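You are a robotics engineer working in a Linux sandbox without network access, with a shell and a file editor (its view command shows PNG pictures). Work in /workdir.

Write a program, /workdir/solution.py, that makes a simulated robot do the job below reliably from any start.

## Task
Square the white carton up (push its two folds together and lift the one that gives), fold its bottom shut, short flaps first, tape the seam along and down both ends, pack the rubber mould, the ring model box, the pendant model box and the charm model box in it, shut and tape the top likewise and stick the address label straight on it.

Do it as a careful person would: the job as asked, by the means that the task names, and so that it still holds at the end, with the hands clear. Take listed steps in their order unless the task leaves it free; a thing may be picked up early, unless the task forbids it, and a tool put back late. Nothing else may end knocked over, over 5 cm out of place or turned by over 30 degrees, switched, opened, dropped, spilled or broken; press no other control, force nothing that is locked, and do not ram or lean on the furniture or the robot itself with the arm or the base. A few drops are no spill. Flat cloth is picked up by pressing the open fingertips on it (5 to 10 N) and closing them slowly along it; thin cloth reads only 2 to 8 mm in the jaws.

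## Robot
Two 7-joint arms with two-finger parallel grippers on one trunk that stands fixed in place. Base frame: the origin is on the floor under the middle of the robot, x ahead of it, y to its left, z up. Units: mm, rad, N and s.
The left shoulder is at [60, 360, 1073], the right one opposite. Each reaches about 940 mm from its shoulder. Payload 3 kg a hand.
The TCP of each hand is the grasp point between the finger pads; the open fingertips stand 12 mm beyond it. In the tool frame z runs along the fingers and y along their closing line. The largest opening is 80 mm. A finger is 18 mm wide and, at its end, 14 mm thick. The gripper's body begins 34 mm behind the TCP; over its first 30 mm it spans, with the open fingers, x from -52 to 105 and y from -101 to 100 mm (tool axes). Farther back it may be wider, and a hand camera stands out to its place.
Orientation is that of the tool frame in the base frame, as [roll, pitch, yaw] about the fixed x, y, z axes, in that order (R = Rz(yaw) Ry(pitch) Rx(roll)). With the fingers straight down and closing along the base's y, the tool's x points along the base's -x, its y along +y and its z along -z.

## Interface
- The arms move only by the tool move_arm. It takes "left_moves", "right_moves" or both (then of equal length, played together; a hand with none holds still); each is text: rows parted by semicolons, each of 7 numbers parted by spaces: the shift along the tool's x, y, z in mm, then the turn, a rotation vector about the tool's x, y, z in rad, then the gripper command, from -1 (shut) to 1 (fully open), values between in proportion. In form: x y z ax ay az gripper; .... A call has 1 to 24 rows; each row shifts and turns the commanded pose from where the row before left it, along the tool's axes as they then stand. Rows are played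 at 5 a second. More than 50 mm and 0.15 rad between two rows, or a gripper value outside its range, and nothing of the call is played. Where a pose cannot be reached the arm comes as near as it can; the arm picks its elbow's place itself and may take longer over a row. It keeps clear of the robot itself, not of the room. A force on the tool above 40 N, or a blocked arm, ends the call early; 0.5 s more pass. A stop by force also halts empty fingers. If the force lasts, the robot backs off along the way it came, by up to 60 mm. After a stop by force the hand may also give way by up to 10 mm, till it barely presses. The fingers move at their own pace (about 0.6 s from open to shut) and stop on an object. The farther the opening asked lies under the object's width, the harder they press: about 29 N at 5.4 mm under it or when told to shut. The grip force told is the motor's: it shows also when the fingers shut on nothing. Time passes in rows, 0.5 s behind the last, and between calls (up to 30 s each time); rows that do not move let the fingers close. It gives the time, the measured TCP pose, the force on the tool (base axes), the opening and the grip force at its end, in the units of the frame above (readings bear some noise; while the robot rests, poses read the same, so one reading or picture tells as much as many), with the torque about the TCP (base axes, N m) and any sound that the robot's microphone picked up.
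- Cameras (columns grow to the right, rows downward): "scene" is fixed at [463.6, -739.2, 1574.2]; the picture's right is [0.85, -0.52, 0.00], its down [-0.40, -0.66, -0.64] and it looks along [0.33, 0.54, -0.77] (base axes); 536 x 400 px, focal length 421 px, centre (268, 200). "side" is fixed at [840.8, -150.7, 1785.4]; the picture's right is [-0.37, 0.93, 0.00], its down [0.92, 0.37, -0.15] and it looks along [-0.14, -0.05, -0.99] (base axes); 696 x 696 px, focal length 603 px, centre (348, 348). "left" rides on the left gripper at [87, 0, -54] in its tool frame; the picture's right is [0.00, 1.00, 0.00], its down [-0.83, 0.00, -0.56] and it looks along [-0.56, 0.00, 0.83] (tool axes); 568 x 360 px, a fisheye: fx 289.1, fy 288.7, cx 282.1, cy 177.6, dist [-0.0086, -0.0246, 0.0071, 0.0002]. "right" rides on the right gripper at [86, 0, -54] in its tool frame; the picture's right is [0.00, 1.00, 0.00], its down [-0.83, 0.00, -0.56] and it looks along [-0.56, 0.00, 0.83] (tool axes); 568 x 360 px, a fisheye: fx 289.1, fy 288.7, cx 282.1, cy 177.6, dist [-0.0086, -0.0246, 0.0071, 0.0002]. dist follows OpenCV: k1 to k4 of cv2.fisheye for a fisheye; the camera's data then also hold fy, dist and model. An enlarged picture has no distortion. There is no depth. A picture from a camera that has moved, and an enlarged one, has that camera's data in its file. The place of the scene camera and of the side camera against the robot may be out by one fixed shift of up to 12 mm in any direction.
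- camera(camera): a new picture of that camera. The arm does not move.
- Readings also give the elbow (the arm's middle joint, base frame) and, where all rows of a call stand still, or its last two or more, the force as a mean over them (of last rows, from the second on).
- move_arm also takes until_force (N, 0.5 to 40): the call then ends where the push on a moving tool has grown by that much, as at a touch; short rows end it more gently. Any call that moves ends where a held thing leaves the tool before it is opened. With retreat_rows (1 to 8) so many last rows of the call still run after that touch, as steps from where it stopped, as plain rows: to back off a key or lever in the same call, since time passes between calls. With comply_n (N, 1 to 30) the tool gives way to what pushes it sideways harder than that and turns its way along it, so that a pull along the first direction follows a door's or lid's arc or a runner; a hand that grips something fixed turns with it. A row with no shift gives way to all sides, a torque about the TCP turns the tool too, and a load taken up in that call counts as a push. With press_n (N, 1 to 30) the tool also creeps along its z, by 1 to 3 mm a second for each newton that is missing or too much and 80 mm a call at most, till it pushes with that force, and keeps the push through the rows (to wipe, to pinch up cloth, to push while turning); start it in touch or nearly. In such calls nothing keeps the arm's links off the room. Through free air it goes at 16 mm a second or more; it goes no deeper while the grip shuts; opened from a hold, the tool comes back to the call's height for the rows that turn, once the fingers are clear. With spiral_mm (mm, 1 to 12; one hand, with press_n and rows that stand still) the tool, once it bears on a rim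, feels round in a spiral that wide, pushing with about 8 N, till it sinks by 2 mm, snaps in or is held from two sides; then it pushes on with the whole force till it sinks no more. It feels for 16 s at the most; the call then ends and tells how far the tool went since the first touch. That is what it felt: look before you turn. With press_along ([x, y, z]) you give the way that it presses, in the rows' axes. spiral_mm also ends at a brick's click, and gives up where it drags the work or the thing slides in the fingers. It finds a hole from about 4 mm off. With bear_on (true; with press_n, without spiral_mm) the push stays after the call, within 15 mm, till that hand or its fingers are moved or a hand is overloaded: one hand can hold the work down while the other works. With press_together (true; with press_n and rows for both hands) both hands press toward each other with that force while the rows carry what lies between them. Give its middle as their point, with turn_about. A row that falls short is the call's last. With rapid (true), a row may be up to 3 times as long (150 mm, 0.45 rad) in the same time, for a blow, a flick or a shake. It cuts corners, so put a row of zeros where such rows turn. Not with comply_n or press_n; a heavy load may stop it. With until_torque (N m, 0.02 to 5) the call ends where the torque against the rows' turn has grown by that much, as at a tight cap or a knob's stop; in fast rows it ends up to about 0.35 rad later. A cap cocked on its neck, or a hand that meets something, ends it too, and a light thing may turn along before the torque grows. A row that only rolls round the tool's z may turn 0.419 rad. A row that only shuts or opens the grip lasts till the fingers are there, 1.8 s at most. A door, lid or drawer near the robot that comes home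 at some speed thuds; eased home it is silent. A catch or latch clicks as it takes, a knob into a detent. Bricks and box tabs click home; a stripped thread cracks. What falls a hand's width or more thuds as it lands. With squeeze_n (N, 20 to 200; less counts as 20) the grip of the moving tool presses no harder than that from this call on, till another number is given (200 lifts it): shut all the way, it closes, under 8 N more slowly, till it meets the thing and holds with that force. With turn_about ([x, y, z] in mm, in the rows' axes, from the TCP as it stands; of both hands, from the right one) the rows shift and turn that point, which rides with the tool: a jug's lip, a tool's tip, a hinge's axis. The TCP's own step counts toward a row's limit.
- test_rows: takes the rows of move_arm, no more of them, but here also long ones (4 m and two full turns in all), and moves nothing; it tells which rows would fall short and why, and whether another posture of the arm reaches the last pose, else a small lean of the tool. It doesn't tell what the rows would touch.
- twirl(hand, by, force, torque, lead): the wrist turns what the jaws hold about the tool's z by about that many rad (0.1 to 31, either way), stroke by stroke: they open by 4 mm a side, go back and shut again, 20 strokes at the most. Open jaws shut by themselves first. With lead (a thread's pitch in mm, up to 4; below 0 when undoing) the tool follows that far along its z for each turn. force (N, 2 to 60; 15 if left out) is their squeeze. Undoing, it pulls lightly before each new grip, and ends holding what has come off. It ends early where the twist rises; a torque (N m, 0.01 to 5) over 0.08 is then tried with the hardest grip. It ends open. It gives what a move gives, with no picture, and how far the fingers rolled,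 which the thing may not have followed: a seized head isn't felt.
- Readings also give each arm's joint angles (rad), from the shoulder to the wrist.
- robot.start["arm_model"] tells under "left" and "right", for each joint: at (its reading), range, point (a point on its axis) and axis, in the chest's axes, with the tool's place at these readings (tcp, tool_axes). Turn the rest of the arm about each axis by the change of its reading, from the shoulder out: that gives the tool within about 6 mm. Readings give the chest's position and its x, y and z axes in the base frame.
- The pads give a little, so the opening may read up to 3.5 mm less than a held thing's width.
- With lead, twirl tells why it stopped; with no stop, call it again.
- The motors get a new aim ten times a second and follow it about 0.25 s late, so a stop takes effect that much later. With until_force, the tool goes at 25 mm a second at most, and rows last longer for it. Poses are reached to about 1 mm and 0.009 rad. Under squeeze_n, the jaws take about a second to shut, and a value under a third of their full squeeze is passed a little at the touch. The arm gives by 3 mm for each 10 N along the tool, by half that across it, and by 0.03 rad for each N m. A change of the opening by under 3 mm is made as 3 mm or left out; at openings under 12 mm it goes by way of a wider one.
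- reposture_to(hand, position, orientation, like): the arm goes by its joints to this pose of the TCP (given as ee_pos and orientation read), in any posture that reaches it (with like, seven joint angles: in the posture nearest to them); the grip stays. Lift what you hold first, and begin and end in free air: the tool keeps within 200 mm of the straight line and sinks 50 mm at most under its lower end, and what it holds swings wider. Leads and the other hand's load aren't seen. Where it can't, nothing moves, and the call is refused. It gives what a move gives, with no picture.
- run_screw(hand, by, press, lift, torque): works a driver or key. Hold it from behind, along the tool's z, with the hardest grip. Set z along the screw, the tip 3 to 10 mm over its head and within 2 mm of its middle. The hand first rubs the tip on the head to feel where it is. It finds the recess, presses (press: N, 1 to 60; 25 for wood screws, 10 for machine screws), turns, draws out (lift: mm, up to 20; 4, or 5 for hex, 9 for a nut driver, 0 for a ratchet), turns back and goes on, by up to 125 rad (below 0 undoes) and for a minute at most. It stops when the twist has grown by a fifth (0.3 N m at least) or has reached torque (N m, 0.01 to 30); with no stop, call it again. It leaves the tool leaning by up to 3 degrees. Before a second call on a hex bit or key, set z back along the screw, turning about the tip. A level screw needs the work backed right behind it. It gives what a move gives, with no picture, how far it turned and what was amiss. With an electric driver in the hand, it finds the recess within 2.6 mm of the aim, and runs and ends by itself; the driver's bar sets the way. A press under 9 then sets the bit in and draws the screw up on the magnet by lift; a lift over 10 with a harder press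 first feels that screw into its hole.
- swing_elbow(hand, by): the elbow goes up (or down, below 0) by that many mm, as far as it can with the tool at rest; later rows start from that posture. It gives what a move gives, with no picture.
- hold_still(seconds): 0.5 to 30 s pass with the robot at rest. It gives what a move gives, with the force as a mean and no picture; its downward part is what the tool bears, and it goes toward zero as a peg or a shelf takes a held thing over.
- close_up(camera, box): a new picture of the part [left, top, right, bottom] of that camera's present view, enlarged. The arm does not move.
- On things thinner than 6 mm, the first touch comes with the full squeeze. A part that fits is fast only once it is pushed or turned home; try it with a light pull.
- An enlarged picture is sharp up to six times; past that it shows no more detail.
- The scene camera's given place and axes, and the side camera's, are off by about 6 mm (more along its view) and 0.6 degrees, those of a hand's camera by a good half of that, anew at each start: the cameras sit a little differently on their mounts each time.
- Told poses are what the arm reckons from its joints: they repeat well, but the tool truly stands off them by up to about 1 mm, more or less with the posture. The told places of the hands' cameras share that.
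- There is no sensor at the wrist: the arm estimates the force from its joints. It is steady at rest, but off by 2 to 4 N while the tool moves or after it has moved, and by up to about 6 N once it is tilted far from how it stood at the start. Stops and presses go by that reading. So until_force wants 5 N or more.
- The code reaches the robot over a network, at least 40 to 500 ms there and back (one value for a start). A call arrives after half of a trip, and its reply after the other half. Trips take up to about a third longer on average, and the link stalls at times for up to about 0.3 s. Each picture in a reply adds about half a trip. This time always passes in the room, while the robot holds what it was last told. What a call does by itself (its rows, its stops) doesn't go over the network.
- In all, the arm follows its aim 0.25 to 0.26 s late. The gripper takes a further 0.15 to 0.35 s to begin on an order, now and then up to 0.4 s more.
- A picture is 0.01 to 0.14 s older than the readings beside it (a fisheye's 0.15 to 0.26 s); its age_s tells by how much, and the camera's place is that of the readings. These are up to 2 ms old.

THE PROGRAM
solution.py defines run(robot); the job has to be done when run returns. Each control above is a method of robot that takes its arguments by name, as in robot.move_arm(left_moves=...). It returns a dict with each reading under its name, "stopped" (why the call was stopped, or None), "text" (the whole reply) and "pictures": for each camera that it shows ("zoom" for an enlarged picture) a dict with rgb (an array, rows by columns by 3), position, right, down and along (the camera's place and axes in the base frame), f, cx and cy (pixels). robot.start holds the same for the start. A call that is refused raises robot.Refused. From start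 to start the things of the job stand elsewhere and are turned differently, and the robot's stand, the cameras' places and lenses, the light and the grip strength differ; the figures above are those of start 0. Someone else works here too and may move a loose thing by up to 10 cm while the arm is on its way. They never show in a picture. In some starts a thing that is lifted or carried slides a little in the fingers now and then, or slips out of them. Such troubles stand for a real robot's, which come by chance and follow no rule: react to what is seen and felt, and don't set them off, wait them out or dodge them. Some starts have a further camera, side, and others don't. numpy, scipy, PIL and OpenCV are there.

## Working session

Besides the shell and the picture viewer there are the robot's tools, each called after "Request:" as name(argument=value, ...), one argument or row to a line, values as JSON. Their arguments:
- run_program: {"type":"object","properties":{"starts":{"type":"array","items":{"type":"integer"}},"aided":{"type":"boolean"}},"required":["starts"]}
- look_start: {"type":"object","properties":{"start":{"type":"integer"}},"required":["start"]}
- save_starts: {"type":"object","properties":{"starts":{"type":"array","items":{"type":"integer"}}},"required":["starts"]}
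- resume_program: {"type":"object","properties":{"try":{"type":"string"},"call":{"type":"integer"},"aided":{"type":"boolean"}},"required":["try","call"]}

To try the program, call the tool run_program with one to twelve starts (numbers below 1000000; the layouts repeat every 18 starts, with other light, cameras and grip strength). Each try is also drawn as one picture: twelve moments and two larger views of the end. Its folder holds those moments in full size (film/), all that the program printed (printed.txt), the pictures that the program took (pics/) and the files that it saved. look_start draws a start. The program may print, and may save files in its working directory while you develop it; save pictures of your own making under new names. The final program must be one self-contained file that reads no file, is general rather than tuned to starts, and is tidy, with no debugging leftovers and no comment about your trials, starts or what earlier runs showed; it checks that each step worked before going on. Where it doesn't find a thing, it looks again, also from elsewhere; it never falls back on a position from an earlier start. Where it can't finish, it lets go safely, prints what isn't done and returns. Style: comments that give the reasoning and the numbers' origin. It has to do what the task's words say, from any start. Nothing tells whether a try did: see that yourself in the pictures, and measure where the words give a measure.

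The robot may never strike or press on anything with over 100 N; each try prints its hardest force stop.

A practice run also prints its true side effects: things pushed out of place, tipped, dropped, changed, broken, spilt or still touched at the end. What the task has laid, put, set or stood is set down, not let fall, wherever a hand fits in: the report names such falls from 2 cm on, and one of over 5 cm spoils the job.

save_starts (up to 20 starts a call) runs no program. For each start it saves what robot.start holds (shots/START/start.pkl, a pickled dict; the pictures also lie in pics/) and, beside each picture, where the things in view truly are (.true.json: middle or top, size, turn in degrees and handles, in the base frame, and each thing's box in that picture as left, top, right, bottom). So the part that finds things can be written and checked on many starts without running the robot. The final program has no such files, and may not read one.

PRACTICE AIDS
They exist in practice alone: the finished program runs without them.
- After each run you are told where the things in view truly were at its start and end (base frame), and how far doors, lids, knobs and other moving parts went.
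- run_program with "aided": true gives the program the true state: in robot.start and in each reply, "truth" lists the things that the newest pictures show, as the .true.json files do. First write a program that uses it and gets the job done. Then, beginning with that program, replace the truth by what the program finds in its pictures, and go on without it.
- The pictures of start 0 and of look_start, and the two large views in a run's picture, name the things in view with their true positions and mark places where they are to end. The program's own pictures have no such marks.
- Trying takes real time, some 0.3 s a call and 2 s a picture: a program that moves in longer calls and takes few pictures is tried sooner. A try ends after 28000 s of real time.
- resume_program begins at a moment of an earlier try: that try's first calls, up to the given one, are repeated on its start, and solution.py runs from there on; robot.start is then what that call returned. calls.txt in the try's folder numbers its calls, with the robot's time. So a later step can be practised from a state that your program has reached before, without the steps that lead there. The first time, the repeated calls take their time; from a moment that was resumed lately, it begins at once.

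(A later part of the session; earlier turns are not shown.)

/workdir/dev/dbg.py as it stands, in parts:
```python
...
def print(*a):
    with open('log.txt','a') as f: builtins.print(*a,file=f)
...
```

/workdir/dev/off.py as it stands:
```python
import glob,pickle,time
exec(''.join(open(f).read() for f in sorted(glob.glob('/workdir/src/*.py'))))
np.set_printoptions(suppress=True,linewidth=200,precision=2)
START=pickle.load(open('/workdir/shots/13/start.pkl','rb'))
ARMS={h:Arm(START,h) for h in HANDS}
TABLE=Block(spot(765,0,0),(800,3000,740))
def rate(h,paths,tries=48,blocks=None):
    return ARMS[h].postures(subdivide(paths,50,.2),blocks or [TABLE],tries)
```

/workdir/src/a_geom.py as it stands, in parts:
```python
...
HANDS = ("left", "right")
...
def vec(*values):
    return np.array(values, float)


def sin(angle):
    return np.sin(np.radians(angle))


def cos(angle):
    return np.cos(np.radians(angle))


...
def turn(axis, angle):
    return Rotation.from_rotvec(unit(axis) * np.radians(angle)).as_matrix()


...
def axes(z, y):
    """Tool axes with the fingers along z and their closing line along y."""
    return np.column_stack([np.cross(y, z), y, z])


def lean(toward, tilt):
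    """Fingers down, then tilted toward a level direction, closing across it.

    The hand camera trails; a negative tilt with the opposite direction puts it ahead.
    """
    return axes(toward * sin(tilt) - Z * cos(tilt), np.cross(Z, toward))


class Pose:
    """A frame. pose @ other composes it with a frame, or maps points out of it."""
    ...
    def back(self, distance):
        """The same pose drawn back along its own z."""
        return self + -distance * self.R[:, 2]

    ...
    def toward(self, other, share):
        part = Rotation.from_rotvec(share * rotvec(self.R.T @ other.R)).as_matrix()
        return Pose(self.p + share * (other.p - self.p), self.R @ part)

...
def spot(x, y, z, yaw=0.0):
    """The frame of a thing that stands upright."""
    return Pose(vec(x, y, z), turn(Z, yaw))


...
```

View /workdir/tmp/m.png

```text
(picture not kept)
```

```bash
cd /workdir
cat > src/d_paths.py <<'EOF'
# ---------------------------------------------------------------- hand paths
# Each is given in the frame of the thing worked on, so that the same path serves to choose
# a place for the work and to do it. The squared carton's frame lies amid its walls, x along
# its length (away from the robot), y to the left, z up.

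LENGTH, WIDTH, BOARD, FLAP = 210, 150, 3.5, 75      # inside; the wall creases are inside, too
LONG_CREASE, SHORT_CREASE = 48, 44.5                # the flaps' creases, from the walls' middle
RIM = LONG_CREASE + FLAP                            # the edge of an upright long flap
LID = LONG_CREASE + BOARD / 2                       # the outside of a shut end
OUTER = vec(LENGTH / 2 + BOARD, WIDTH / 2 + BOARD)  # the outside of the walls
FLAT = LENGTH + WIDTH + 1                           # fold to fold, as delivered
TIP = 12                                            # fingertips beyond the TCP
SIDE = {"left": 1, "right": -1}


def fingertips(point, toward, tilt):
    """A leaning hand whose lowest fingertip edge (the tips are 18 wide) is at a height."""
    return Pose(point + 9 * abs(sin(tilt)) * Z, lean(toward, tilt)).back(TIP)


def squaring(angle, slide):
    """Both hands on the folds of the carton opened by an angle and slid along by so much.

    The frame is the flat carton's: at its left fold on the table, x to the right fold.
    The right fingers lean, so that the fold rides on them and can turn. The squeeze of
    10 mm (20 N) makes the carton open rather than lift, and is eased once it has. From
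    48 degrees on the rising wall meets the block on the left hand's back instead.
    """
    squeeze = np.interp(angle, [16, 40, 90], [10, 2, -3])
    wall = X * cos(angle) + Z * sin(angle)
    proud = BOARD * sin(angle) * X
    R = lean(X, np.clip((angle - 50) / 4, 0, 10))
    left = vec(squeeze - 9, 0, 13.5)
    if angle >= 48:
        left = vec(squeeze, 0, 5) - proud + 65 * wall - R @ vec(-52, 0, -38)
    right = vec(LENGTH + 7, 0, 10 + np.interp(angle, [20, 60], [0, 3])) + WIDTH * wall + proud
    shift = (slide - squeeze) * X
    return {"left": Pose(left + slide * X, R), "right": Pose(right + shift, lean(-X, -15))}


def locking():
    """The left hand folds in the left short flap of the lying carton (flat carton's frame).

    The hand is nearly level, with the upper long flap between palm and camera, and turns
    toward the opening so that the palm stays off the wall's edge. Its fingertip's corner
    pushes 45 to 36 mm from the crease.
    """
    path = []
    for angle in range(-15, 106, 10):
        R = lean(-turn(Z, np.clip(angle / 2 - 18, 0, 33)) @ X, -82)
        corner = vec(-BOARD, -SHORT_CREASE, 100) + (45 - angle / 12) * vec(sin(angle), -cos(angle), 0)
        path.append(Pose(corner - R @ vec(0, 14 * (angle < 0) - 14, TIP), R))
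    return [path[0].back(25) + 170 * Z, path[0].back(25)] + path


def rolling(start, end, grasp, half, hand):
    """One of two level hands that take the carton between them and roll it by a right angle.

    start and end are poses of the carton, grasp the left hand's point on it, half its
    outline (lowest and highest corner). The hand that starts with its jaws level has its
    camera up, else it ends so. Gives approach, carry and retreat.
    """
    across = np.abs(grasp) > OUTER[1] - 1
    inward = -SIDE[hand] * np.sign(grasp) * across
    point = np.where(across, SIDE[hand] * grasp, grasp)
    level = start if across[0] else end
    up = level.R.T @ Z
    R = axes(inward, np.cross(inward, up))
    corners = np.array(np.meshgrid(*half.T)).reshape(3, -1).T
    floor = (start @ corners)[:, 2].min()

    def hold(share, lift, gap):
        carton = start.toward(end, share)
        carton = carton + (floor + lift - (carton @ corners)[:, 2].min()) * Z
        return carton @ Pose(point, R).back(TIP + gap)

    carry = [hold(k, 12, -4) for k in np.linspace(0, 1, 10)] + [hold(1, 1, -4)]
    return ([hold(0, 0, 30) + 150 * Z, hold(0, 0, 25), hold(0, 0, -4)], carry,
            [hold(1, 1, 25), hold(1, 1, 40) + 150 * Z])


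def pinching():
    """The right hand takes the upright right long flap, 15 mm below its edge."""
    pinch = Pose(vec(0, BOARD / 2 - OUTER[1], RIM - 15), lean(X, 0))
    return [pinch + 70 * Z, pinch]


def creasing(end):
    """The right hand folds a short flap (end: 1 far, -1 near) in by 115 degrees.

    Pushed on its face, a flap would slide the light carton away; so the pads bear on its
    edge and drag that round. The right long flap stands between palm and camera.
    """
    def at(angle, above):
        edge = FLAP * vec(-end * sin(angle), 0, cos(angle))
        inset = np.interp(angle, [60, 115], [0, 10])
        crease = vec(end * (OUTER[0] - BOARD / 2 + inset), -32, SHORT_CREASE)
        return fingertips(crease + edge + above * Z, Y, -8)

    arc = [at(a, np.interp(a, [0, 50], [-4, 0])) for a in range(0, 116, 5)]
    return [at(0, 50), at(0, 8)] + arc + [at(115, 125)]


def holding_short_flaps():
    """The open right hand keeps both short flaps down, leaving the left long flap room."""
    return [fingertips(vec(0, y, SHORT_CREASE + z), Y, -8) for y, z in ((-32, 95), (-34, 50), (-42, -12))]


def folding(hand, angles, radius=70):
    """A hand drags the edge of the long flap on its side round by the ends of its pads.

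    The radius is 5 mm under the flap's, which makes 12 N; past 45 degrees the lower edge
    of the fingertips takes over, on the flap's face.
    """
    inward = -SIDE[hand] * Y

    def flap(angle):
        return Z * cos(angle) + inward * sin(angle)

    crease = LONG_CREASE * Z - (OUTER[1] - BOARD / 2) * inward
    return [Pose(crease + radius * flap(a) - 9 * (flap(max(a, 45)) - flap(45))
                 + np.interp(a, [45, 90], [0, 1]) * Z, lean(inward, 45)).back(13) for a in angles]


def holding_long_flaps():
    """The left hand keeps both long flaps down at the near end, a finger on each."""
    return [fingertips(vec(-57, 0, LID + z), X, 35) for z in (110, 0)]


def steadying():
    """The left pads bear on the lid beside the seam, behind the passing tape gun."""
    return [fingertips(vec(45, 48, LID + z), Y, -10) for z in (70, 0)]


# The tape gun's frame lies at its roller, x from handle to nose, y toward the blade.
GUN_GRIP = Pose(vec(-184, 33, 0), lean(X, 0))       # the handle, as near the roller as it goes
ROLLER = 13


def gun_at(x, z, swing):
    """The hand with the roller over the seam, the nose down, then swung toward the near end."""
    nose = -Z * cos(swing) - X * sin(swing)
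    return Pose(vec(x, 0, LID + z), np.column_stack([nose, np.cross(-Y, nose), -Y])) @ GUN_GRIP


def taping(far=35, near=-60):
    wall = OUTER[0] + ROLLER
    return [gun_at(*k) for k in (
        (wall + 15, 70, far), (wall + 15, -52, far), (wall - 5, -52, far), (wall - 5, 0, far),
        (100, 11, 25), (60, 9, 15), (-95, 9, -30), (-wall, 0, near), (-wall + 5, -58, near),
        (-wall, -58, -35), (-wall - 25, -58, -35), (-wall - 25, 70, -20))]


def packing(y, camera):
    """Fingers down inside the carton; the palm fits only at its middle, along its length."""
    return [Pose(vec(0, y, z), lean(-camera * Y, 0)) for z in (RIM + 60, -30)]


def labelling(flip, slope, above, ahead=0):
    """The hand that holds the label's near end (label's frame; x away from that end).

    The first 38 mm stay straight in the jaws, sloping down to where the label bends.
    """
    R = axes(X * cos(slope) - Z * sin(slope), flip * (X * sin(slope) + Z * cos(slope)))
    return Pose(vec(ahead - 19, 0, above), R).back(31)


EOF
cat > tmp/k4.py <<'EOF'
exec(open('/workdir/dev/off.py').read())
xs=(500,550,600,650,700); ys=(-100,-170,-240,-310); yaws=(-45,-25,-5,15)
W=[spot(x,y,740,a) for x in xs for a in yaws for y in ys]
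def m(h,path,z): return rate(h,[(P+z*Z)@path for P in W],32)[1]
half=np.array([[-108.5,-78.5,-RIM],[108.5,78.5,LID]])
a=Pose(RIM*Z); b=Pose(108.5*Z,turn(Y,90)); c=Pose(LID*Z,turn(Y,180))
E={}
for z in(123,50):
    E['tape%d'%z]=m('right',taping(),z)
E['tapeB']=np.minimum(m('right',taping(15,-50),123),m('right',taping(15,-50),50))
E['closeR']=np.min([m('right',p,z) for z in(123,50) for p in(creasing(1)[::6]+creasing(-1)[::6]+holding_short_flaps(),folding('right',(0,45,90)))],0)
E['closeL']=np.min([m('left',p,z) for z in(123,50) for p in(holding_long_flaps(),folding('left',(0,45,90)))],0)
E['steady']=np.min([m('left',steadying(),z) for z in(123,50)],0)
E['flip']=np.min([m(h,sum(rolling(*k,half,h),[]),0) for h in HANDS for k in((a,b,vec(0,78.5,20)),(b,c,vec(-32,78.5,-65)))],0)
E['pack+']=m('left',packing(33,1),50); E['pack-']=m('left',packing(-33,-1),50)
L=spot(0,33,LID)
E['label']=np.minimum(np.max([m('left',L@[labelling(f,30,120),labelling(f,45,4)],50) for f in(1,-1)],0),m('right',L@[fingertips(vec(90,0,90),-X,30),fingertips(vec(40,0,0),-X,30)],50))
ks=list(E)
for i in range(0,len(ks),5):
    print('   '.join('%-19s'%k for k in ks[i:i+5]))
    for r in range(5): print(' | '.join(' '.join(''.join('.' if v<=0 else str(min(9,int(v*10))) for v in g) for g in E[k].reshape(5,4,4)[r]) for k in ks[i:i+5]),xs[r])
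EOF
time python3 tmp/k4.py
```

```text
tape123               tape50                tapeB                 closeR                closeL             
.... .... .... .013 | .... .... .... 0013 | .... .... ...0 0123 | 3221 3233 4433 4332 | 6542 4443 1121 000. 500
.... 0... 0..0 .... | .... .... 0..0 .... | .... 10.. 0..1 1234 | 3322 4444 6544 6544 | 652. 4453 2221 000. 550
...0 110. 100. .... | ...0 210. .... .... | ...0 210. 1012 .... | 3444 5556 6665 6655 | 41.. 554. 3331 111. 600
...1 2210 .... .... | ..12 3220 .... .... | ..02 3321 110. .... | 3555 5677 4566 4566 | .... 640. 4430 221. 650
..02 .... .... .... | .013 .... .... .... | ..13 4322 .... .... | 4456 2445 .234 .234 | .... 3... 441. 23.. 700
steady                flip                  pack+                 pack-                 label              
431. 321. 2010 4443 | .... 0012 3345 4332 | 642. 6530 6531 6431 | 110. 0... 221. 530. | 3344 5653 6642 6420 500
43.. 321. 210. 3342 | .... 2121 4554 4543 | 542. 642. 642. 643. | 210. 10.. 11.. 42.. | 3344 5654 5642 4420 550
3... 22.. 200. 223. | .... 33.. 6654 5654 | 53.. 530. 541. 542. | 21.. 10.. 0... 31.. | 3444 4553 .342 .220 600
.... 2... 21.. 120. | .... .... 6542 5542 | 40.. 42.. 53.. 53.. | 31.. 1... 0... 2... | 2243 ..11 .... .... 650
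.... .... 1... 00.. | .... .... 541. 21.. | 0... 2... 3... 4... | 2... 0... .... .... | .... .... .... .... 700
real	0m19.567s
user	0m19.478s
sys	0m0.184s
```

```bash
cd /workdir && ls && ls src dev && wc -l src/*.py dev/*.py && cat src/a_geom.py
```

```text
__pycache__
dev
pics
runs
shots
solution.py
src
start0
tmp
dev:
armdata.py
base0.py
base1.py
base2.py
dbg.py
e0.py
e1.py
kin.py
last.sh
mk.sh
mont.py
off.py

src:
a_geom.py
b_arm.py
d_paths.py
  146 src/a_geom.py
  241 src/b_arm.py
  167 src/d_paths.py
    1 dev/armdata.py
   56 dev/base0.py
  113 dev/base1.py
  253 dev/base2.py
   59 dev/dbg.py
    8 dev/e0.py
   22 dev/e1.py
   16 dev/kin.py
   13 dev/mont.py
    8 dev/off.py
 1103 total
import cv2
import numpy as np
from scipy.spatial.transform import Rotation

X, Y, Z = np.eye(3)
HANDS = ("left", "right")


class Trouble(Exception):
    """A step did not do what it should."""


# ---------------------------------------------------------------- geometry
# Lengths are in mm and angles in degrees; only joint angles are in rad.

def vec(*values):
    return np.array(values, float)


def sin(angle):
    return np.sin(np.radians(angle))


def cos(angle):
    return np.cos(np.radians(angle))


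def norm(v):
    return np.linalg.norm(v, axis=-1)


def unit(v):
    return v / (norm(v)[..., None] + 1e-12)


def heading(v):
    return np.degrees(np.arctan2(v[1], v[0]))


def wrap(angle, period=360):
    return (angle + period / 2) % period - period / 2


def turn(axis, angle):
    return Rotation.from_rotvec(unit(axis) * np.radians(angle)).as_matrix()


def rotvec(R):
    return Rotation.from_matrix(R).as_rotvec()


def axes(z, y):
    """Tool axes with the fingers along z and their closing line along y."""
    return np.column_stack([np.cross(y, z), y, z])


def lean(toward, tilt):
    """Fingers down, then tilted toward a level direction, closing across it.

    The hand camera trails; a negative tilt with the opposite direction puts it ahead.
    """
    return axes(toward * sin(tilt) - Z * cos(tilt), np.cross(Z, toward))


class Pose:
    """A frame. pose @ other composes it with a frame, or maps points out of it."""

    def __init__(self, p, R=np.eye(3)):
        self.p, self.R = np.asarray(p, float), R

    def __matmul__(self, other):
        if isinstance(other, Pose):
            return Pose(self @ other.p, self.R @ other.R)
        if isinstance(other, list):
            return [self @ each for each in other]
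        return other @ self.R.T + self.p

    def __add__(self, shift):
        return Pose(self.p + shift, self.R)

    def back(self, distance):
        """The same pose drawn back along its own z."""
        return self + -distance * self.R[:, 2]

    def inverse(self):
        return Pose(-self.p @ self.R, self.R.T)

    def gap(self, other):
        """Distance (mm) and turn (rad) to another pose."""
        return vec(norm(other.p - self.p), norm(rotvec(self.R.T @ other.R)))

    def toward(self, other, share):
        part = Rotation.from_rotvec(share * rotvec(self.R.T @ other.R)).as_matrix()
        return Pose(self.p + share * (other.p - self.p), self.R @ part)

    @property
    def yaw(self):
        return heading(self.R[:, 0])


def spot(x, y, z, yaw=0.0):
    """The frame of a thing that stands upright."""
    return Pose(vec(x, y, z), turn(Z, yaw))


def subdivide(paths, step, angle):
    """Cuts paths of equal length into equally many steps of at most so many mm and rad."""
    fine = [path[:1] for path in paths]
    for i in range(1, len(paths[0])):
        count = int(max(max(path[i - 1].gap(path[i]) / (step, angle)) for path in paths)) + 1
        for path, out in zip(paths, fine):
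            out += [path[i - 1].toward(path[i], (k + 1) / count) for k in range(count)]
    return fine


class Block:
    """A box about the z axis of its frame, from the frame's origin upward.

    With ridge it is a tent instead, whose ridge runs along the frame's y.
    """

    def __init__(self, pose, size, ridge=False):
        self.pose, self.size, self.ridge = pose, np.asarray(size, float), ridge

    def distance(self, points):
        local = self.pose.inverse() @ points
        beyond = np.abs(local - self.size[2] / 2 * Z) - self.size / 2
        away = norm(np.maximum(beyond, 0)) + np.minimum(beyond.max(-1), 0)
        if self.ridge:
            slope = unit(vec(self.size[2], self.size[0] / 2))
            away = np.maximum(away, beyond[..., 0] * slope[0] + local[..., 2] * slope[1])
        return away


def clearance(balls, blocks):
    """Least gap between balls (..., n, 4: centre and radius) and blocks."""
    gaps = [(block.distance(balls[..., :3]) - balls[..., 3]).min(-1) for block in blocks]
    return np.min(gaps + [np.full(balls.shape[:-2], 1e3)], axis=0)


def carried(p, R, balls):
    """Balls given in a frame, for each of several places (p, R) of that frame."""
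    centres = np.einsum("...ij,nj->...ni", R, balls[:, :3]) + p[..., None, :]
    return np.concatenate([centres, np.broadcast_to(balls[:, 3:], centres.shape[:-1] + (1,))], -1)
```

```bash
cd /workdir && cat src/b_arm.py
```

```text
# ---------------------------------------------------------------- the arms

# The gripper as balls in its tool frame, from its stated outline: palm, the palm's corners,
# the block on its back, camera, wrist, and the fingers half open.
HAND_BALLS = np.array(
    [(0, y, -68, 32) for y in (-70, -35, 0, 35, 70)]
    + [(0, y, z, 19) for y in (-86, 86) for z in (-51, -88)]
    + [(-36, 0, -58, 24), (90, 0, -60, 22)]
    + [(0, 0, z, 48) for z in (-125, -165, -205, -250)]
    + [(0, y, z, 10) for y in (-35, 35) for z in (2, -20)], float)


class Arm:
    """Kinematics of one arm, for many postures at once.

    The robot follows rows with the least joint motion, so a path is only as good as the
    posture it starts in. This model plays paths through in advance to choose that posture.
    """

    def __init__(self, start, hand):
        model = start["arm_model"][hand]
        chest = Pose(start["chest position"], np.array(start["chest axes"]).T)
        self.zero = np.array(model["at"])
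        self.low, self.high = np.array(model["range"]).T
        self.points = chest @ np.array(model["point"])
        self.axes = unit(np.array(model["axis"]) @ chest.R.T)
        self.cross = np.array([np.cross(np.eye(3), axis) for axis in self.axes])
        tool_axes = Rotation.from_matrix(np.array(model["tool_axes"]).T).as_matrix()
        self.tool = chest @ Pose(model["tcp"], tool_axes)
        self.shoulder = self.points[1]
        self.side = np.sign(self.shoulder[1])

    def forward(self, q):
        """Tool place and axes, joint points and joint axes for postures q (n, 7)."""
        R, shift = np.tile(np.eye(3), (len(q), 1, 1)), np.zeros((len(q), 3))
        points, joint_axes = np.empty((2, len(q), 7, 3))
        for i, cross in enumerate(self.cross):
            points[:, i], joint_axes[:, i] = R @ self.points[i] + shift, R @ self.axes[i]
            a = (q[:, i] - self.zero[i])[:, None, None]
            R = R @ (np.eye(3) + np.sin(a) * cross + (1 - np.cos(a)) * (cross @ cross))
            shift = points[:, i] - R @ self.points[i]
        return R @ self.tool.p + shift, R @ self.tool.R, points, joint_axes

    def follow(self, q, p, R, steps):
        """Moves postures to tool poses by damped least squares; gives them with their ease.

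        Ease is the least room, in rad or the like, before anything limits the arm.
        """
        for _ in range(steps):
            at, turned, points, joint_axes = self.forward(q)
            # Metres and rad, with a rad of the tool counted as 0.3 m.
            error = np.hstack([(p - at) / 1000, 0.3 * rotvec(R @ turned.transpose(0, 2, 1))])
            J = np.dstack([np.cross(joint_axes, at[:, None] - points) / 1000, 0.3 * joint_axes])
            square = J.transpose(0, 2, 1) @ J + 1e-5 * np.eye(6)
            change = (J @ np.linalg.solve(square, error[:, :, None]))[:, :, 0]
            q = q + change * 0.4 / np.maximum(np.abs(change).max(1, keepdims=True), 0.4)
        elbow = points[:, 3] - self.shoulder
        room = np.column_stack([
            np.minimum(q - self.low, self.high - q),
            q[:, 3] - 0.6,                                        # the elbow is straight at 0.47
            8 * np.sqrt(np.linalg.eigvalsh(square)[:, 0]) - 0.1,  # singular postures
            (elbow[:, 2] + 170) / 300,                            # elbow near the table
            (elbow[:, 1] * self.side + 240) / 300,                # elbow near the other arm
            np.where(norm(error) > 0.003, -1, 1)])
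        return q, room.min(1)

    def balls(self, q, load=None):
        """Hand, load, forearm and upper arm (60 mm in radius) as balls, for postures q."""
        p, R, points, _ = self.forward(q)
        held = HAND_BALLS if load is None else np.vstack([HAND_BALLS, load])
        links = np.hstack([np.linspace(points[:, 5], points[:, 3], 6, axis=1),
                           np.linspace(points[:, 2], points[:, 1], 4, axis=1)])
        return np.hstack([carried(p, R, held), np.dstack([links, np.full(links.shape[:2], 60)])])

    def play(self, q, p, R, blocks, load):
        """Plays paths (one for each posture) through; gives the least ease along each.

        A gap of 50 mm between forearm and room counts as much as a rad at a joint.
        """
        ease = np.full(len(q), 1.0)
        for i in range(p.shape[1]):
            q, now = self.follow(q, p[:, i], R[:, i], 3)
            gap = clearance(self.balls(q, load)[:, -10:-4], blocks)
            ease = np.minimum(ease, np.minimum(now, gap / 50))
        return ease

    def postures(self, paths, blocks, tries, like=None, load=None):
        """For each of several equally long paths, the best starting posture and its ease."""
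        seeds = np.random.default_rng(0).uniform(
            [-1.5, -0.8, -1.5, 1, -2.5, 0, -3.4], [1.5, 1.4, 1.5, 2.8, 2.5, 3, 1.9], (tries, 7))
        if like is not None:
            seeds[0] = like
        p = np.repeat([[pose.p for pose in path] for path in paths], tries, axis=0)
        R = np.repeat([[pose.R for pose in path] for path in paths], tries, axis=0)
        q = self.follow(np.tile(seeds, (len(paths), 1)), p[:, 0], R[:, 0], 22)[0]
        middle = (self.low + self.high) / 2
        q, ease = self.follow(middle + wrap(q - middle, 2 * np.pi), p[:, 0], R[:, 0], 2)
        fit = ease > 0
        if fit.any():
            ease[fit] = self.play(q[fit], p[fit], R[fit], blocks, load)
        # Past 0.45 more ease buys nothing, so the shorter way there decides.
        score = ease if like is None else np.minimum(ease, 0.45) - 0.02 * norm(q - like)
        best = score.reshape(-1, tries).argmax(1) + tries * np.arange(len(paths))
        return q[best], ease[best]


class Rig:
    """The two arms, commanded by poses in the base frame."""

    def __init__(self, robot):
        self.robot = robot
        self.arms = {hand: Arm(robot.start, hand) for hand in HANDS}
        self.reading = robot.start
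        # Rows count from the commanded pose, which under load is not the measured one.
        self.aim = {hand: self.pose(hand) for hand in HANDS}
        self.jaws = {hand: self.opening(hand) for hand in HANDS}
        self.load = {hand: None for hand in HANDS}
        self.room = {}
        self.sounds = []

    def pose(self, hand):
        R = Rotation.from_euler("xyz", self.reading[hand + "_orientation"]).as_matrix()
        return Pose(self.reading[hand + "_ee_pos"], R)

    def force(self, hand):
        return vec(*self.reading[hand + "_force"])

    def opening(self, hand):
        return self.reading[hand + "_opening"]

    def joints(self, hand):
        return vec(*self.reading[hand + "_joint angles"])

    def note(self, reading):
        self.reading = reading
        if reading.get("heard"):
            self.sounds.append(str(reading["heard"]))

    def row(self, hand, pose):
        change = self.aim[hand].inverse() @ pose
        self.aim[hand] = pose
        numbers = [*change.p, *rotvec(change.R), np.clip(self.jaws[hand] / 40 - 1, -1, 1)]
        return " ".join("%.4f" % number for number in numbers)

    def move(self, paths, step=40, angle=0.14, rest=0, **options):
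        """Plays each hand's list of poses, together, at so many mm and rad a row.

        Tells whether a touch that was asked for (until_force) ended it.
        """
        fine = subdivide([[self.aim[hand]] + path for hand, path in paths.items()], step, angle)
        fine = [path[1:] + path[-1:] * rest for path in fine]
        for first in range(0, len(fine[0]), 24):
            rows = {hand + "_moves": ";".join(self.row(hand, pose) for pose in path[first:first + 24])
                    for hand, path in zip(paths, fine)}
            self.note(self.robot.move_arm(**rows, **options))
            stop = self.reading["stopped"]
            short = [hand for hand in paths if hand + " hand out of" in self.reading["text"]]
            for hand in (paths if stop or "press_n" in options else short):
                self.aim[hand] = self.pose(hand)
            if stop and "until_force" in options:
                return True
            if stop or short:
                raise Trouble(stop or "the %s arm did not reach its pose" % short[0])
        return False

    def go(self, hand, path, **options):
        return self.move({hand: path if isinstance(path, list) else [path]}, **options)

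    def shift(self, hand, by, **options):
        return self.go(hand, self.aim[hand] + by, **options)

    def grip(self, hand, opening, **options):
        if opening != self.jaws[hand]:
            self.jaws[hand] = opening
            self.shift(hand, 0, **options)

    def gaps(self, hand, q):
        """For postures q, the least gap to the room, the other arm and the own upper arm."""
        other = HANDS[hand == "left"]
        mine = self.arms[hand].balls(q, self.load[hand])
        theirs = self.arms[other].balls(self.joints(other)[None], self.load[other])

        def between(a, b):
            a, b = a[:, :, None], b[:, None]
            return (norm(a[..., :3] - b[..., :3]) - a[..., 3] - b[..., 3]).min((1, 2))

        return np.min([clearance(mine, self.room.values()), between(mine, theirs) - 20,
                       between(mine[:, :-10], mine[:, -4:]) - 20], axis=0)

    def routes(self, hand, goal):
        """Joint paths to a posture, straight or by way of one other, best first."""
        arm, here = self.arms[hand], self.joints(hand)
        wanted = min(50, self.gaps(hand, np.array([here, goal])).min() - 5)
        spread = np.linspace(0, 0.9, 120)[:, None] * np.random.default_rng(0).normal(size=(120, 7))
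        found = []
        for via in np.clip((here + goal) / 2 + spread, arm.low + 0.1, arm.high - 0.1):
            q = np.vstack([np.linspace(here, via, 16), np.linspace(via, goal, 16)])
            gap = self.gaps(hand, q).min()
            if gap >= wanted and via[3] > 0.7:
                yield [here, via, goal] if found else [here, goal]
            found.append((gap, via))
        gap, via = max(found, key=lambda each: each[0])
        if gap > min(15, wanted):
            yield [here, via, goal]

    def travel(self, hand, path):
        """Goes through free air to a path's first pose, in the posture that suits the path."""
        arm = self.arms[hand]
        (goal,), (ease,) = arm.postures(subdivide([path], 50, 0.2), self.room.values(), 96,
                                        self.joints(hand), self.load[hand])
        if ease <= 0:
            raise Trouble("the %s arm cannot reach its work" % hand)
        for _ in range(4):
            for route in self.routes(hand, goal):
                # The robot plans long joint moves by itself, in wide swings; hops of at most
                # 0.8 rad go straight, so they stay on the route that was checked.
                hops = [q for a, b in zip(route, route[1:])
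                        for q in np.linspace(a, b, int(np.abs(b - a).max() / 0.8) + 2)[1:]]
                done = 0
                while done < len(hops) and self.hop(hand, hops[done]):
                    done += 1
                if done == len(hops):
                    return self.go(hand, path[0])
                if done:
                    break
        raise Trouble("the %s arm found no free way" % hand)

    def hop(self, hand, q):
        p, R = self.arms[hand].forward(q[None])[:2]
        try:
            self.note(self.robot.reposture_to(
                hand=hand, position=p[0].tolist(), like=q.tolist(),
                orientation=Rotation.from_matrix(R[0]).as_euler("xyz").tolist()))
        except self.robot.Refused:
            return False
        self.aim[hand] = self.pose(hand)
        if self.reading["stopped"]:
            raise Trouble(self.reading["stopped"])
        return True
```

```bash
cd /workdir && cat src/d_paths.py && cat dev/mk.sh dev/dbg.py dev/last.sh
```

```text
# ---------------------------------------------------------------- hand paths
# Each is given in the frame of the thing worked on, so that the same path serves to choose
# a place for the work and to do it. The squared carton's frame lies amid its walls, x along
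# its length (away from the robot), y to the left, z up.

LENGTH, WIDTH, BOARD, FLAP = 210, 150, 3.5, 75      # inside; the wall creases are inside, too
LONG_CREASE, SHORT_CREASE = 48, 44.5                # the flaps' creases, from the walls' middle
RIM = LONG_CREASE + FLAP                            # the edge of an upright long flap
LID = LONG_CREASE + BOARD / 2                       # the outside of a shut end
OUTER = vec(LENGTH / 2 + BOARD, WIDTH / 2 + BOARD)  # the outside of the walls
FLAT = LENGTH + WIDTH + 1                           # fold to fold, as delivered
TIP = 12                                            # fingertips beyond the TCP
SIDE = {"left": 1, "right": -1}


def fingertips(point, toward, tilt):
    """A leaning hand whose lowest fingertip edge (the tips are 18 wide) is at a height."""
    return Pose(point + 9 * abs(sin(tilt)) * Z, lean(toward, tilt)).back(TIP)


def squaring(angle, slide):
    """Both hands on the folds of the carton opened by an angle and slid along by so much.

    The frame is the flat carton's: at its left fold on the table, x to the right fold.
    The right fingers lean, so that the fold rides on them and can turn. The squeeze of
    10 mm (20 N) makes the carton open rather than lift, and is eased once it has. From
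    48 degrees on the rising wall meets the block on the left hand's back instead.
    """
    squeeze = np.interp(angle, [16, 40, 90], [10, 2, -3])
    wall = X * cos(angle) + Z * sin(angle)
    proud = BOARD * sin(angle) * X
    R = lean(X, np.clip((angle - 50) / 4, 0, 10))
    left = vec(squeeze - 9, 0, 13.5)
    if angle >= 48:
        left = vec(squeeze, 0, 5) - proud + 65 * wall - R @ vec(-52, 0, -38)
    right = vec(LENGTH + 7, 0, 10 + np.interp(angle, [20, 60], [0, 3])) + WIDTH * wall + proud
    shift = (slide - squeeze) * X
    return {"left": Pose(left + slide * X, R), "right": Pose(right + shift, lean(-X, -15))}


def locking():
    """The left hand folds in the left short flap of the lying carton (flat carton's frame).

    The hand is nearly level, with the upper long flap between palm and camera, and turns
    toward the opening so that the palm stays off the wall's edge. Its fingertip's corner
    pushes 45 to 36 mm from the crease.
    """
    path = []
    for angle in range(-15, 106, 10):
        R = lean(-turn(Z, np.clip(angle / 2 - 18, 0, 33)) @ X, -82)
        corner = vec(-BOARD, -SHORT_CREASE, 100) + (45 - angle / 12) * vec(sin(angle), -cos(angle), 0)
        path.append(Pose(corner - R @ vec(0, 14 * (angle < 0) - 14, TIP), R))
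    return [path[0].back(25) + 170 * Z, path[0].back(25)] + path


def rolling(start, end, grasp, half, hand):
    """One of two level hands that take the carton between them and roll it by a right angle.

    start and end are poses of the carton, grasp the left hand's point on it, half its
    outline (lowest and highest corner). The hand that starts with its jaws level has its
    camera up, else it ends so. Gives approach, carry and retreat.
    """
    across = np.abs(grasp) > OUTER[1] - 1
    inward = -SIDE[hand] * np.sign(grasp) * across
    point = np.where(across, SIDE[hand] * grasp, grasp)
    level = start if across[0] else end
    up = level.R.T @ Z
    R = axes(inward, np.cross(inward, up))
    corners = np.array(np.meshgrid(*half.T)).reshape(3, -1).T
    floor = (start @ corners)[:, 2].min()

    def hold(share, lift, gap):
        carton = start.toward(end, share)
        carton = carton + (floor + lift - (carton @ corners)[:, 2].min()) * Z
        return carton @ Pose(point, R).back(TIP + gap)

    carry = [hold(k, 12, -4) for k in np.linspace(0, 1, 10)] + [hold(1, 1, -4)]
    return ([hold(0, 0, 30) + 150 * Z, hold(0, 0, 25), hold(0, 0, -4)], carry,
            [hold(1, 1, 25), hold(1, 1, 40) + 150 * Z])


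def pinching():
    """The right hand takes the upright right long flap, 15 mm below its edge."""
    pinch = Pose(vec(0, BOARD / 2 - OUTER[1], RIM - 15), lean(X, 0))
    return [pinch + 70 * Z, pinch]


def creasing(end):
    """The right hand folds a short flap (end: 1 far, -1 near) in by 115 degrees.

    Pushed on its face, a flap would slide the light carton away; so the pads bear on its
    edge and drag that round. The right long flap stands between palm and camera.
    """
    def at(angle, above):
        edge = FLAP * vec(-end * sin(angle), 0, cos(angle))
        inset = np.interp(angle, [60, 115], [0, 10])
        crease = vec(end * (OUTER[0] - BOARD / 2 + inset), -32, SHORT_CREASE)
        return fingertips(crease + edge + above * Z, Y, -8)

    arc = [at(a, np.interp(a, [0, 50], [-4, 0])) for a in range(0, 116, 5)]
    return [at(0, 50), at(0, 8)] + arc + [at(115, 125)]


def holding_short_flaps():
    """The open right hand keeps both short flaps down, leaving the left long flap room."""
    return [fingertips(vec(0, y, SHORT_CREASE + z), Y, -8) for y, z in ((-32, 95), (-34, 50), (-42, -12))]


def folding(hand, angles, radius=70):
    """A hand drags the edge of the long flap on its side round by the ends of its pads.

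    The radius is 5 mm under the flap's, which makes 12 N; past 45 degrees the lower edge
    of the fingertips takes over, on the flap's face.
    """
    inward = -SIDE[hand] * Y

    def flap(angle):
        return Z * cos(angle) + inward * sin(angle)

    crease = LONG_CREASE * Z - (OUTER[1] - BOARD / 2) * inward
    return [Pose(crease + radius * flap(a) - 9 * (flap(max(a, 45)) - flap(45))
                 + np.interp(a, [45, 90], [0, 1]) * Z, lean(inward, 45)).back(13) for a in angles]


def holding_long_flaps():
    """The left hand keeps both long flaps down at the near end, a finger on each."""
    return [fingertips(vec(-57, 0, LID + z), X, 35) for z in (110, 0)]


def steadying():
    """The left pads bear on the lid beside the seam, behind the passing tape gun."""
    return [fingertips(vec(45, 48, LID + z), Y, -10) for z in (70, 0)]


# The tape gun's frame lies at its roller, x from handle to nose, y toward the blade.
GUN_GRIP = Pose(vec(-184, 33, 0), lean(X, 0))       # the handle, as near the roller as it goes
ROLLER = 13


def gun_at(x, z, swing):
    """The hand with the roller over the seam, the nose down, then swung toward the near end."""
    nose = -Z * cos(swing) - X * sin(swing)
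    return Pose(vec(x, 0, LID + z), np.column_stack([nose, np.cross(-Y, nose), -Y])) @ GUN_GRIP


def taping(far=35, near=-60):
    wall = OUTER[0] + ROLLER
    return [gun_at(*k) for k in (
        (wall + 15, 70, far), (wall + 15, -52, far), (wall - 5, -52, far), (wall - 5, 0, far),
        (100, 11, 25), (60, 9, 15), (-95, 9, -30), (-wall, 0, near), (-wall + 5, -58, near),
        (-wall, -58, -35), (-wall - 25, -58, -35), (-wall - 25, 70, -20))]


def packing(y, camera):
    """Fingers down inside the carton; the palm fits only at its middle, along its length."""
    return [Pose(vec(0, y, z), lean(-camera * Y, 0)) for z in (RIM + 60, -30)]


def labelling(flip, slope, above, ahead=0):
    """The hand that holds the label's near end (label's frame; x away from that end).

    The first 38 mm stay straight in the jaws, sloping down to where the label bends.
    """
    R = axes(X * cos(slope) - Z * sin(slope), flip * (X * sin(slope) + Z * cos(slope)))
    return Pose(vec(ahead - 19, 0, above), R).back(31)


#!/bin/bash
cd /workdir; cat src/*.py dev/armdata.py dev/dbg.py ${1:-dev/e1.py} > solution.py; python3 -m py_compile solution.py
# ---- development hooks (never part of the final program)
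import builtins, pickle, time, traceback
np.set_printoptions(suppress=True,linewidth=200,precision=2)
def print(*a):
    with open('log.txt','a') as f: builtins.print(*a,file=f)
DBG={'n':0,'truth':{},'hop':False}
_note=Rig.note
def note(s,r):
    _note(s,r)
    if r.get('heard'): print('   heard',r['heard'])
    if r['stopped'] and 'as was asked' not in r['stopped']: print('   STOP',r['stopped'][:150])
    for k,v in r.items():
        if 'out of reach' in k: print('   !',k,v)
Rig.note=note
_hop=Rig.hop
def hop(s,h,q):
    t=s.reading['time']; d=np.abs(q-s.joints(h)).max(); ok=_hop(s,h,q); e=np.abs(q-s.joints(h)).max()
    if not ok or e>0.15 or DBG['hop'] or s.reading['time']-t>6: print('   hop',h,ok,'d%.2f err %.2f %.1fs'%(d,e,s.reading['time']-t),q)
    return ok
Rig.hop=hop
_init=Rig.__init__
def init(s,robot):
    if 'arm_model' not in robot.start:
        r=robot.hold_still(seconds=0.5); pics=robot.start.get('pictures'); robot.start.update(r); robot.start.update(ARM); robot.start['pictures']=pics
    _init(s,robot); DBG['rig']=s
    for h in HANDS:
        if s.reading[h+'_finger_force']>15: s.jaws[h]=0
Rig.__init__=init
def st(tag,hs=HANDS):
    s=DBG['rig']; print(tag,'t=%.0f'%s.reading['time'],' | '.join('%s p%s F%s o%.1f'%(h[0],s.pose(h).p.round(1),s.force(h),s.opening(h)) for h in hs))
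def tr(tag='',more=(),T=None):
    T={t['name']:t for t in (T or DBG['rig'].reading.get('truth') or [])}; DBG['truth'].update(T); o=[]
    for n,t in sorted(T.items()):
        if 'now' in t and 'carton' in n: o.append(''.join(w[0] for w in n.replace('back','K').split()[2:])+'=%g'%(round(t['now'],1 if 'wall' in n else 0)+0))
        elif n=='white carton' or any(m in n for m in more): o.append('%s %s y%s t%s'%(n.split()[-1 if n=='white carton' else 0],[int(x) for x in t.get('centre',t.get('top'))],t['yaw'],t.get('tilt')))
    print('  T',tag,' '.join(o)); return DBG['truth']
def dproj(c,P):
    d=np.asarray(P,float)-c['position']; x,y,z=d@c['right'],d@c['down'],d@c['along']
    if c.get('model')=='fisheye':
        r=np.hypot(x,y)+1e-9; t=np.arctan2(r,z)
        return np.stack([c['cx']+c['f']*t*x/r,c['cy']+c['fy']*t*y/r],-1)
    return np.stack([c['cx']+c['f']*x/z,c['cy']+c['f']*y/z],-1)
def snap(cam,name=None,P=None,rad=220,more=()):
    robot=DBG['rig'].robot; r=robot.camera(camera=cam); p=r['pictures'][cam]; T=r.get('truth')
    if P is not None:
        uv=dproj(p,P); k=rad/norm(P-p['position'])*p['f']; H,W=p['rgb'].shape[:2]
        try: p=robot.close_up(camera=cam,box=[int(max(0,uv[0]-k)),int(max(0,uv[1]-k)),int(min(W,uv[0]+k)),int(min(H,uv[1]+k))])['pictures']['zoom']
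        except Exception as e: print('zoom',e)
    if name:
        im=p['rgb'][:,:,::-1]; DBG['n']+=1; name='v%02d_%s'%(DBG['n'],name)
        cv2.imwrite(name+'.png',im[::-1,::-1] if cam in HANDS else im); pickle.dump(dict(p,poses={h:(DBG['rig'].pose(h).p,DBG['rig'].pose(h).R) for h in HANDS},truth=T),open(name+'.pkl','wb'))
    return tr(name or '',more,T) if T else None
def campose(pos,target,right):
    al=unit(target-pos); r=unit(right-al*(right@al)); R=np.column_stack([r,np.cross(al,r),al])@np.array([[0,1,0],[-0.828,0,-0.561],[-0.561,0,0.828]])
    R=Rotation.from_matrix(R).as_matrix(); return Pose(pos-R@[86.5,0,-54],R)
def truecarton(up):
    T=DBG['truth']; c=vec(*T['white carton']['centre']); a=T['white carton']['yaw']; u=turn(Z,a)@X; w=np.cross(Z,u)*-up
    th=[t['now'] for n,t in T.items() if n.endswith(('left wall','right wall'))]; th=th[0] if th else 90
    m=c+76.75*(u*cos(th)+w*sin(th)); return spot(m[0],m[1],740,wrap(a+30,180)-30)
#!/bin/bash
# usage: last.sh cols width  -> prints newest run's log, montage of its v*.png into tmp/m.png
d=$(ls -d /workdir/runs/* | sort -V | tail -1); echo $d; cut -c1-${CUT:-260} $d/log.txt | tail -${TAIL:-80}
cd /workdir; ls $d/v*.png >/dev/null 2>&1 && python3 dev/mont.py ${1:-3} ${2:-500} $d/v*.png
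date
```

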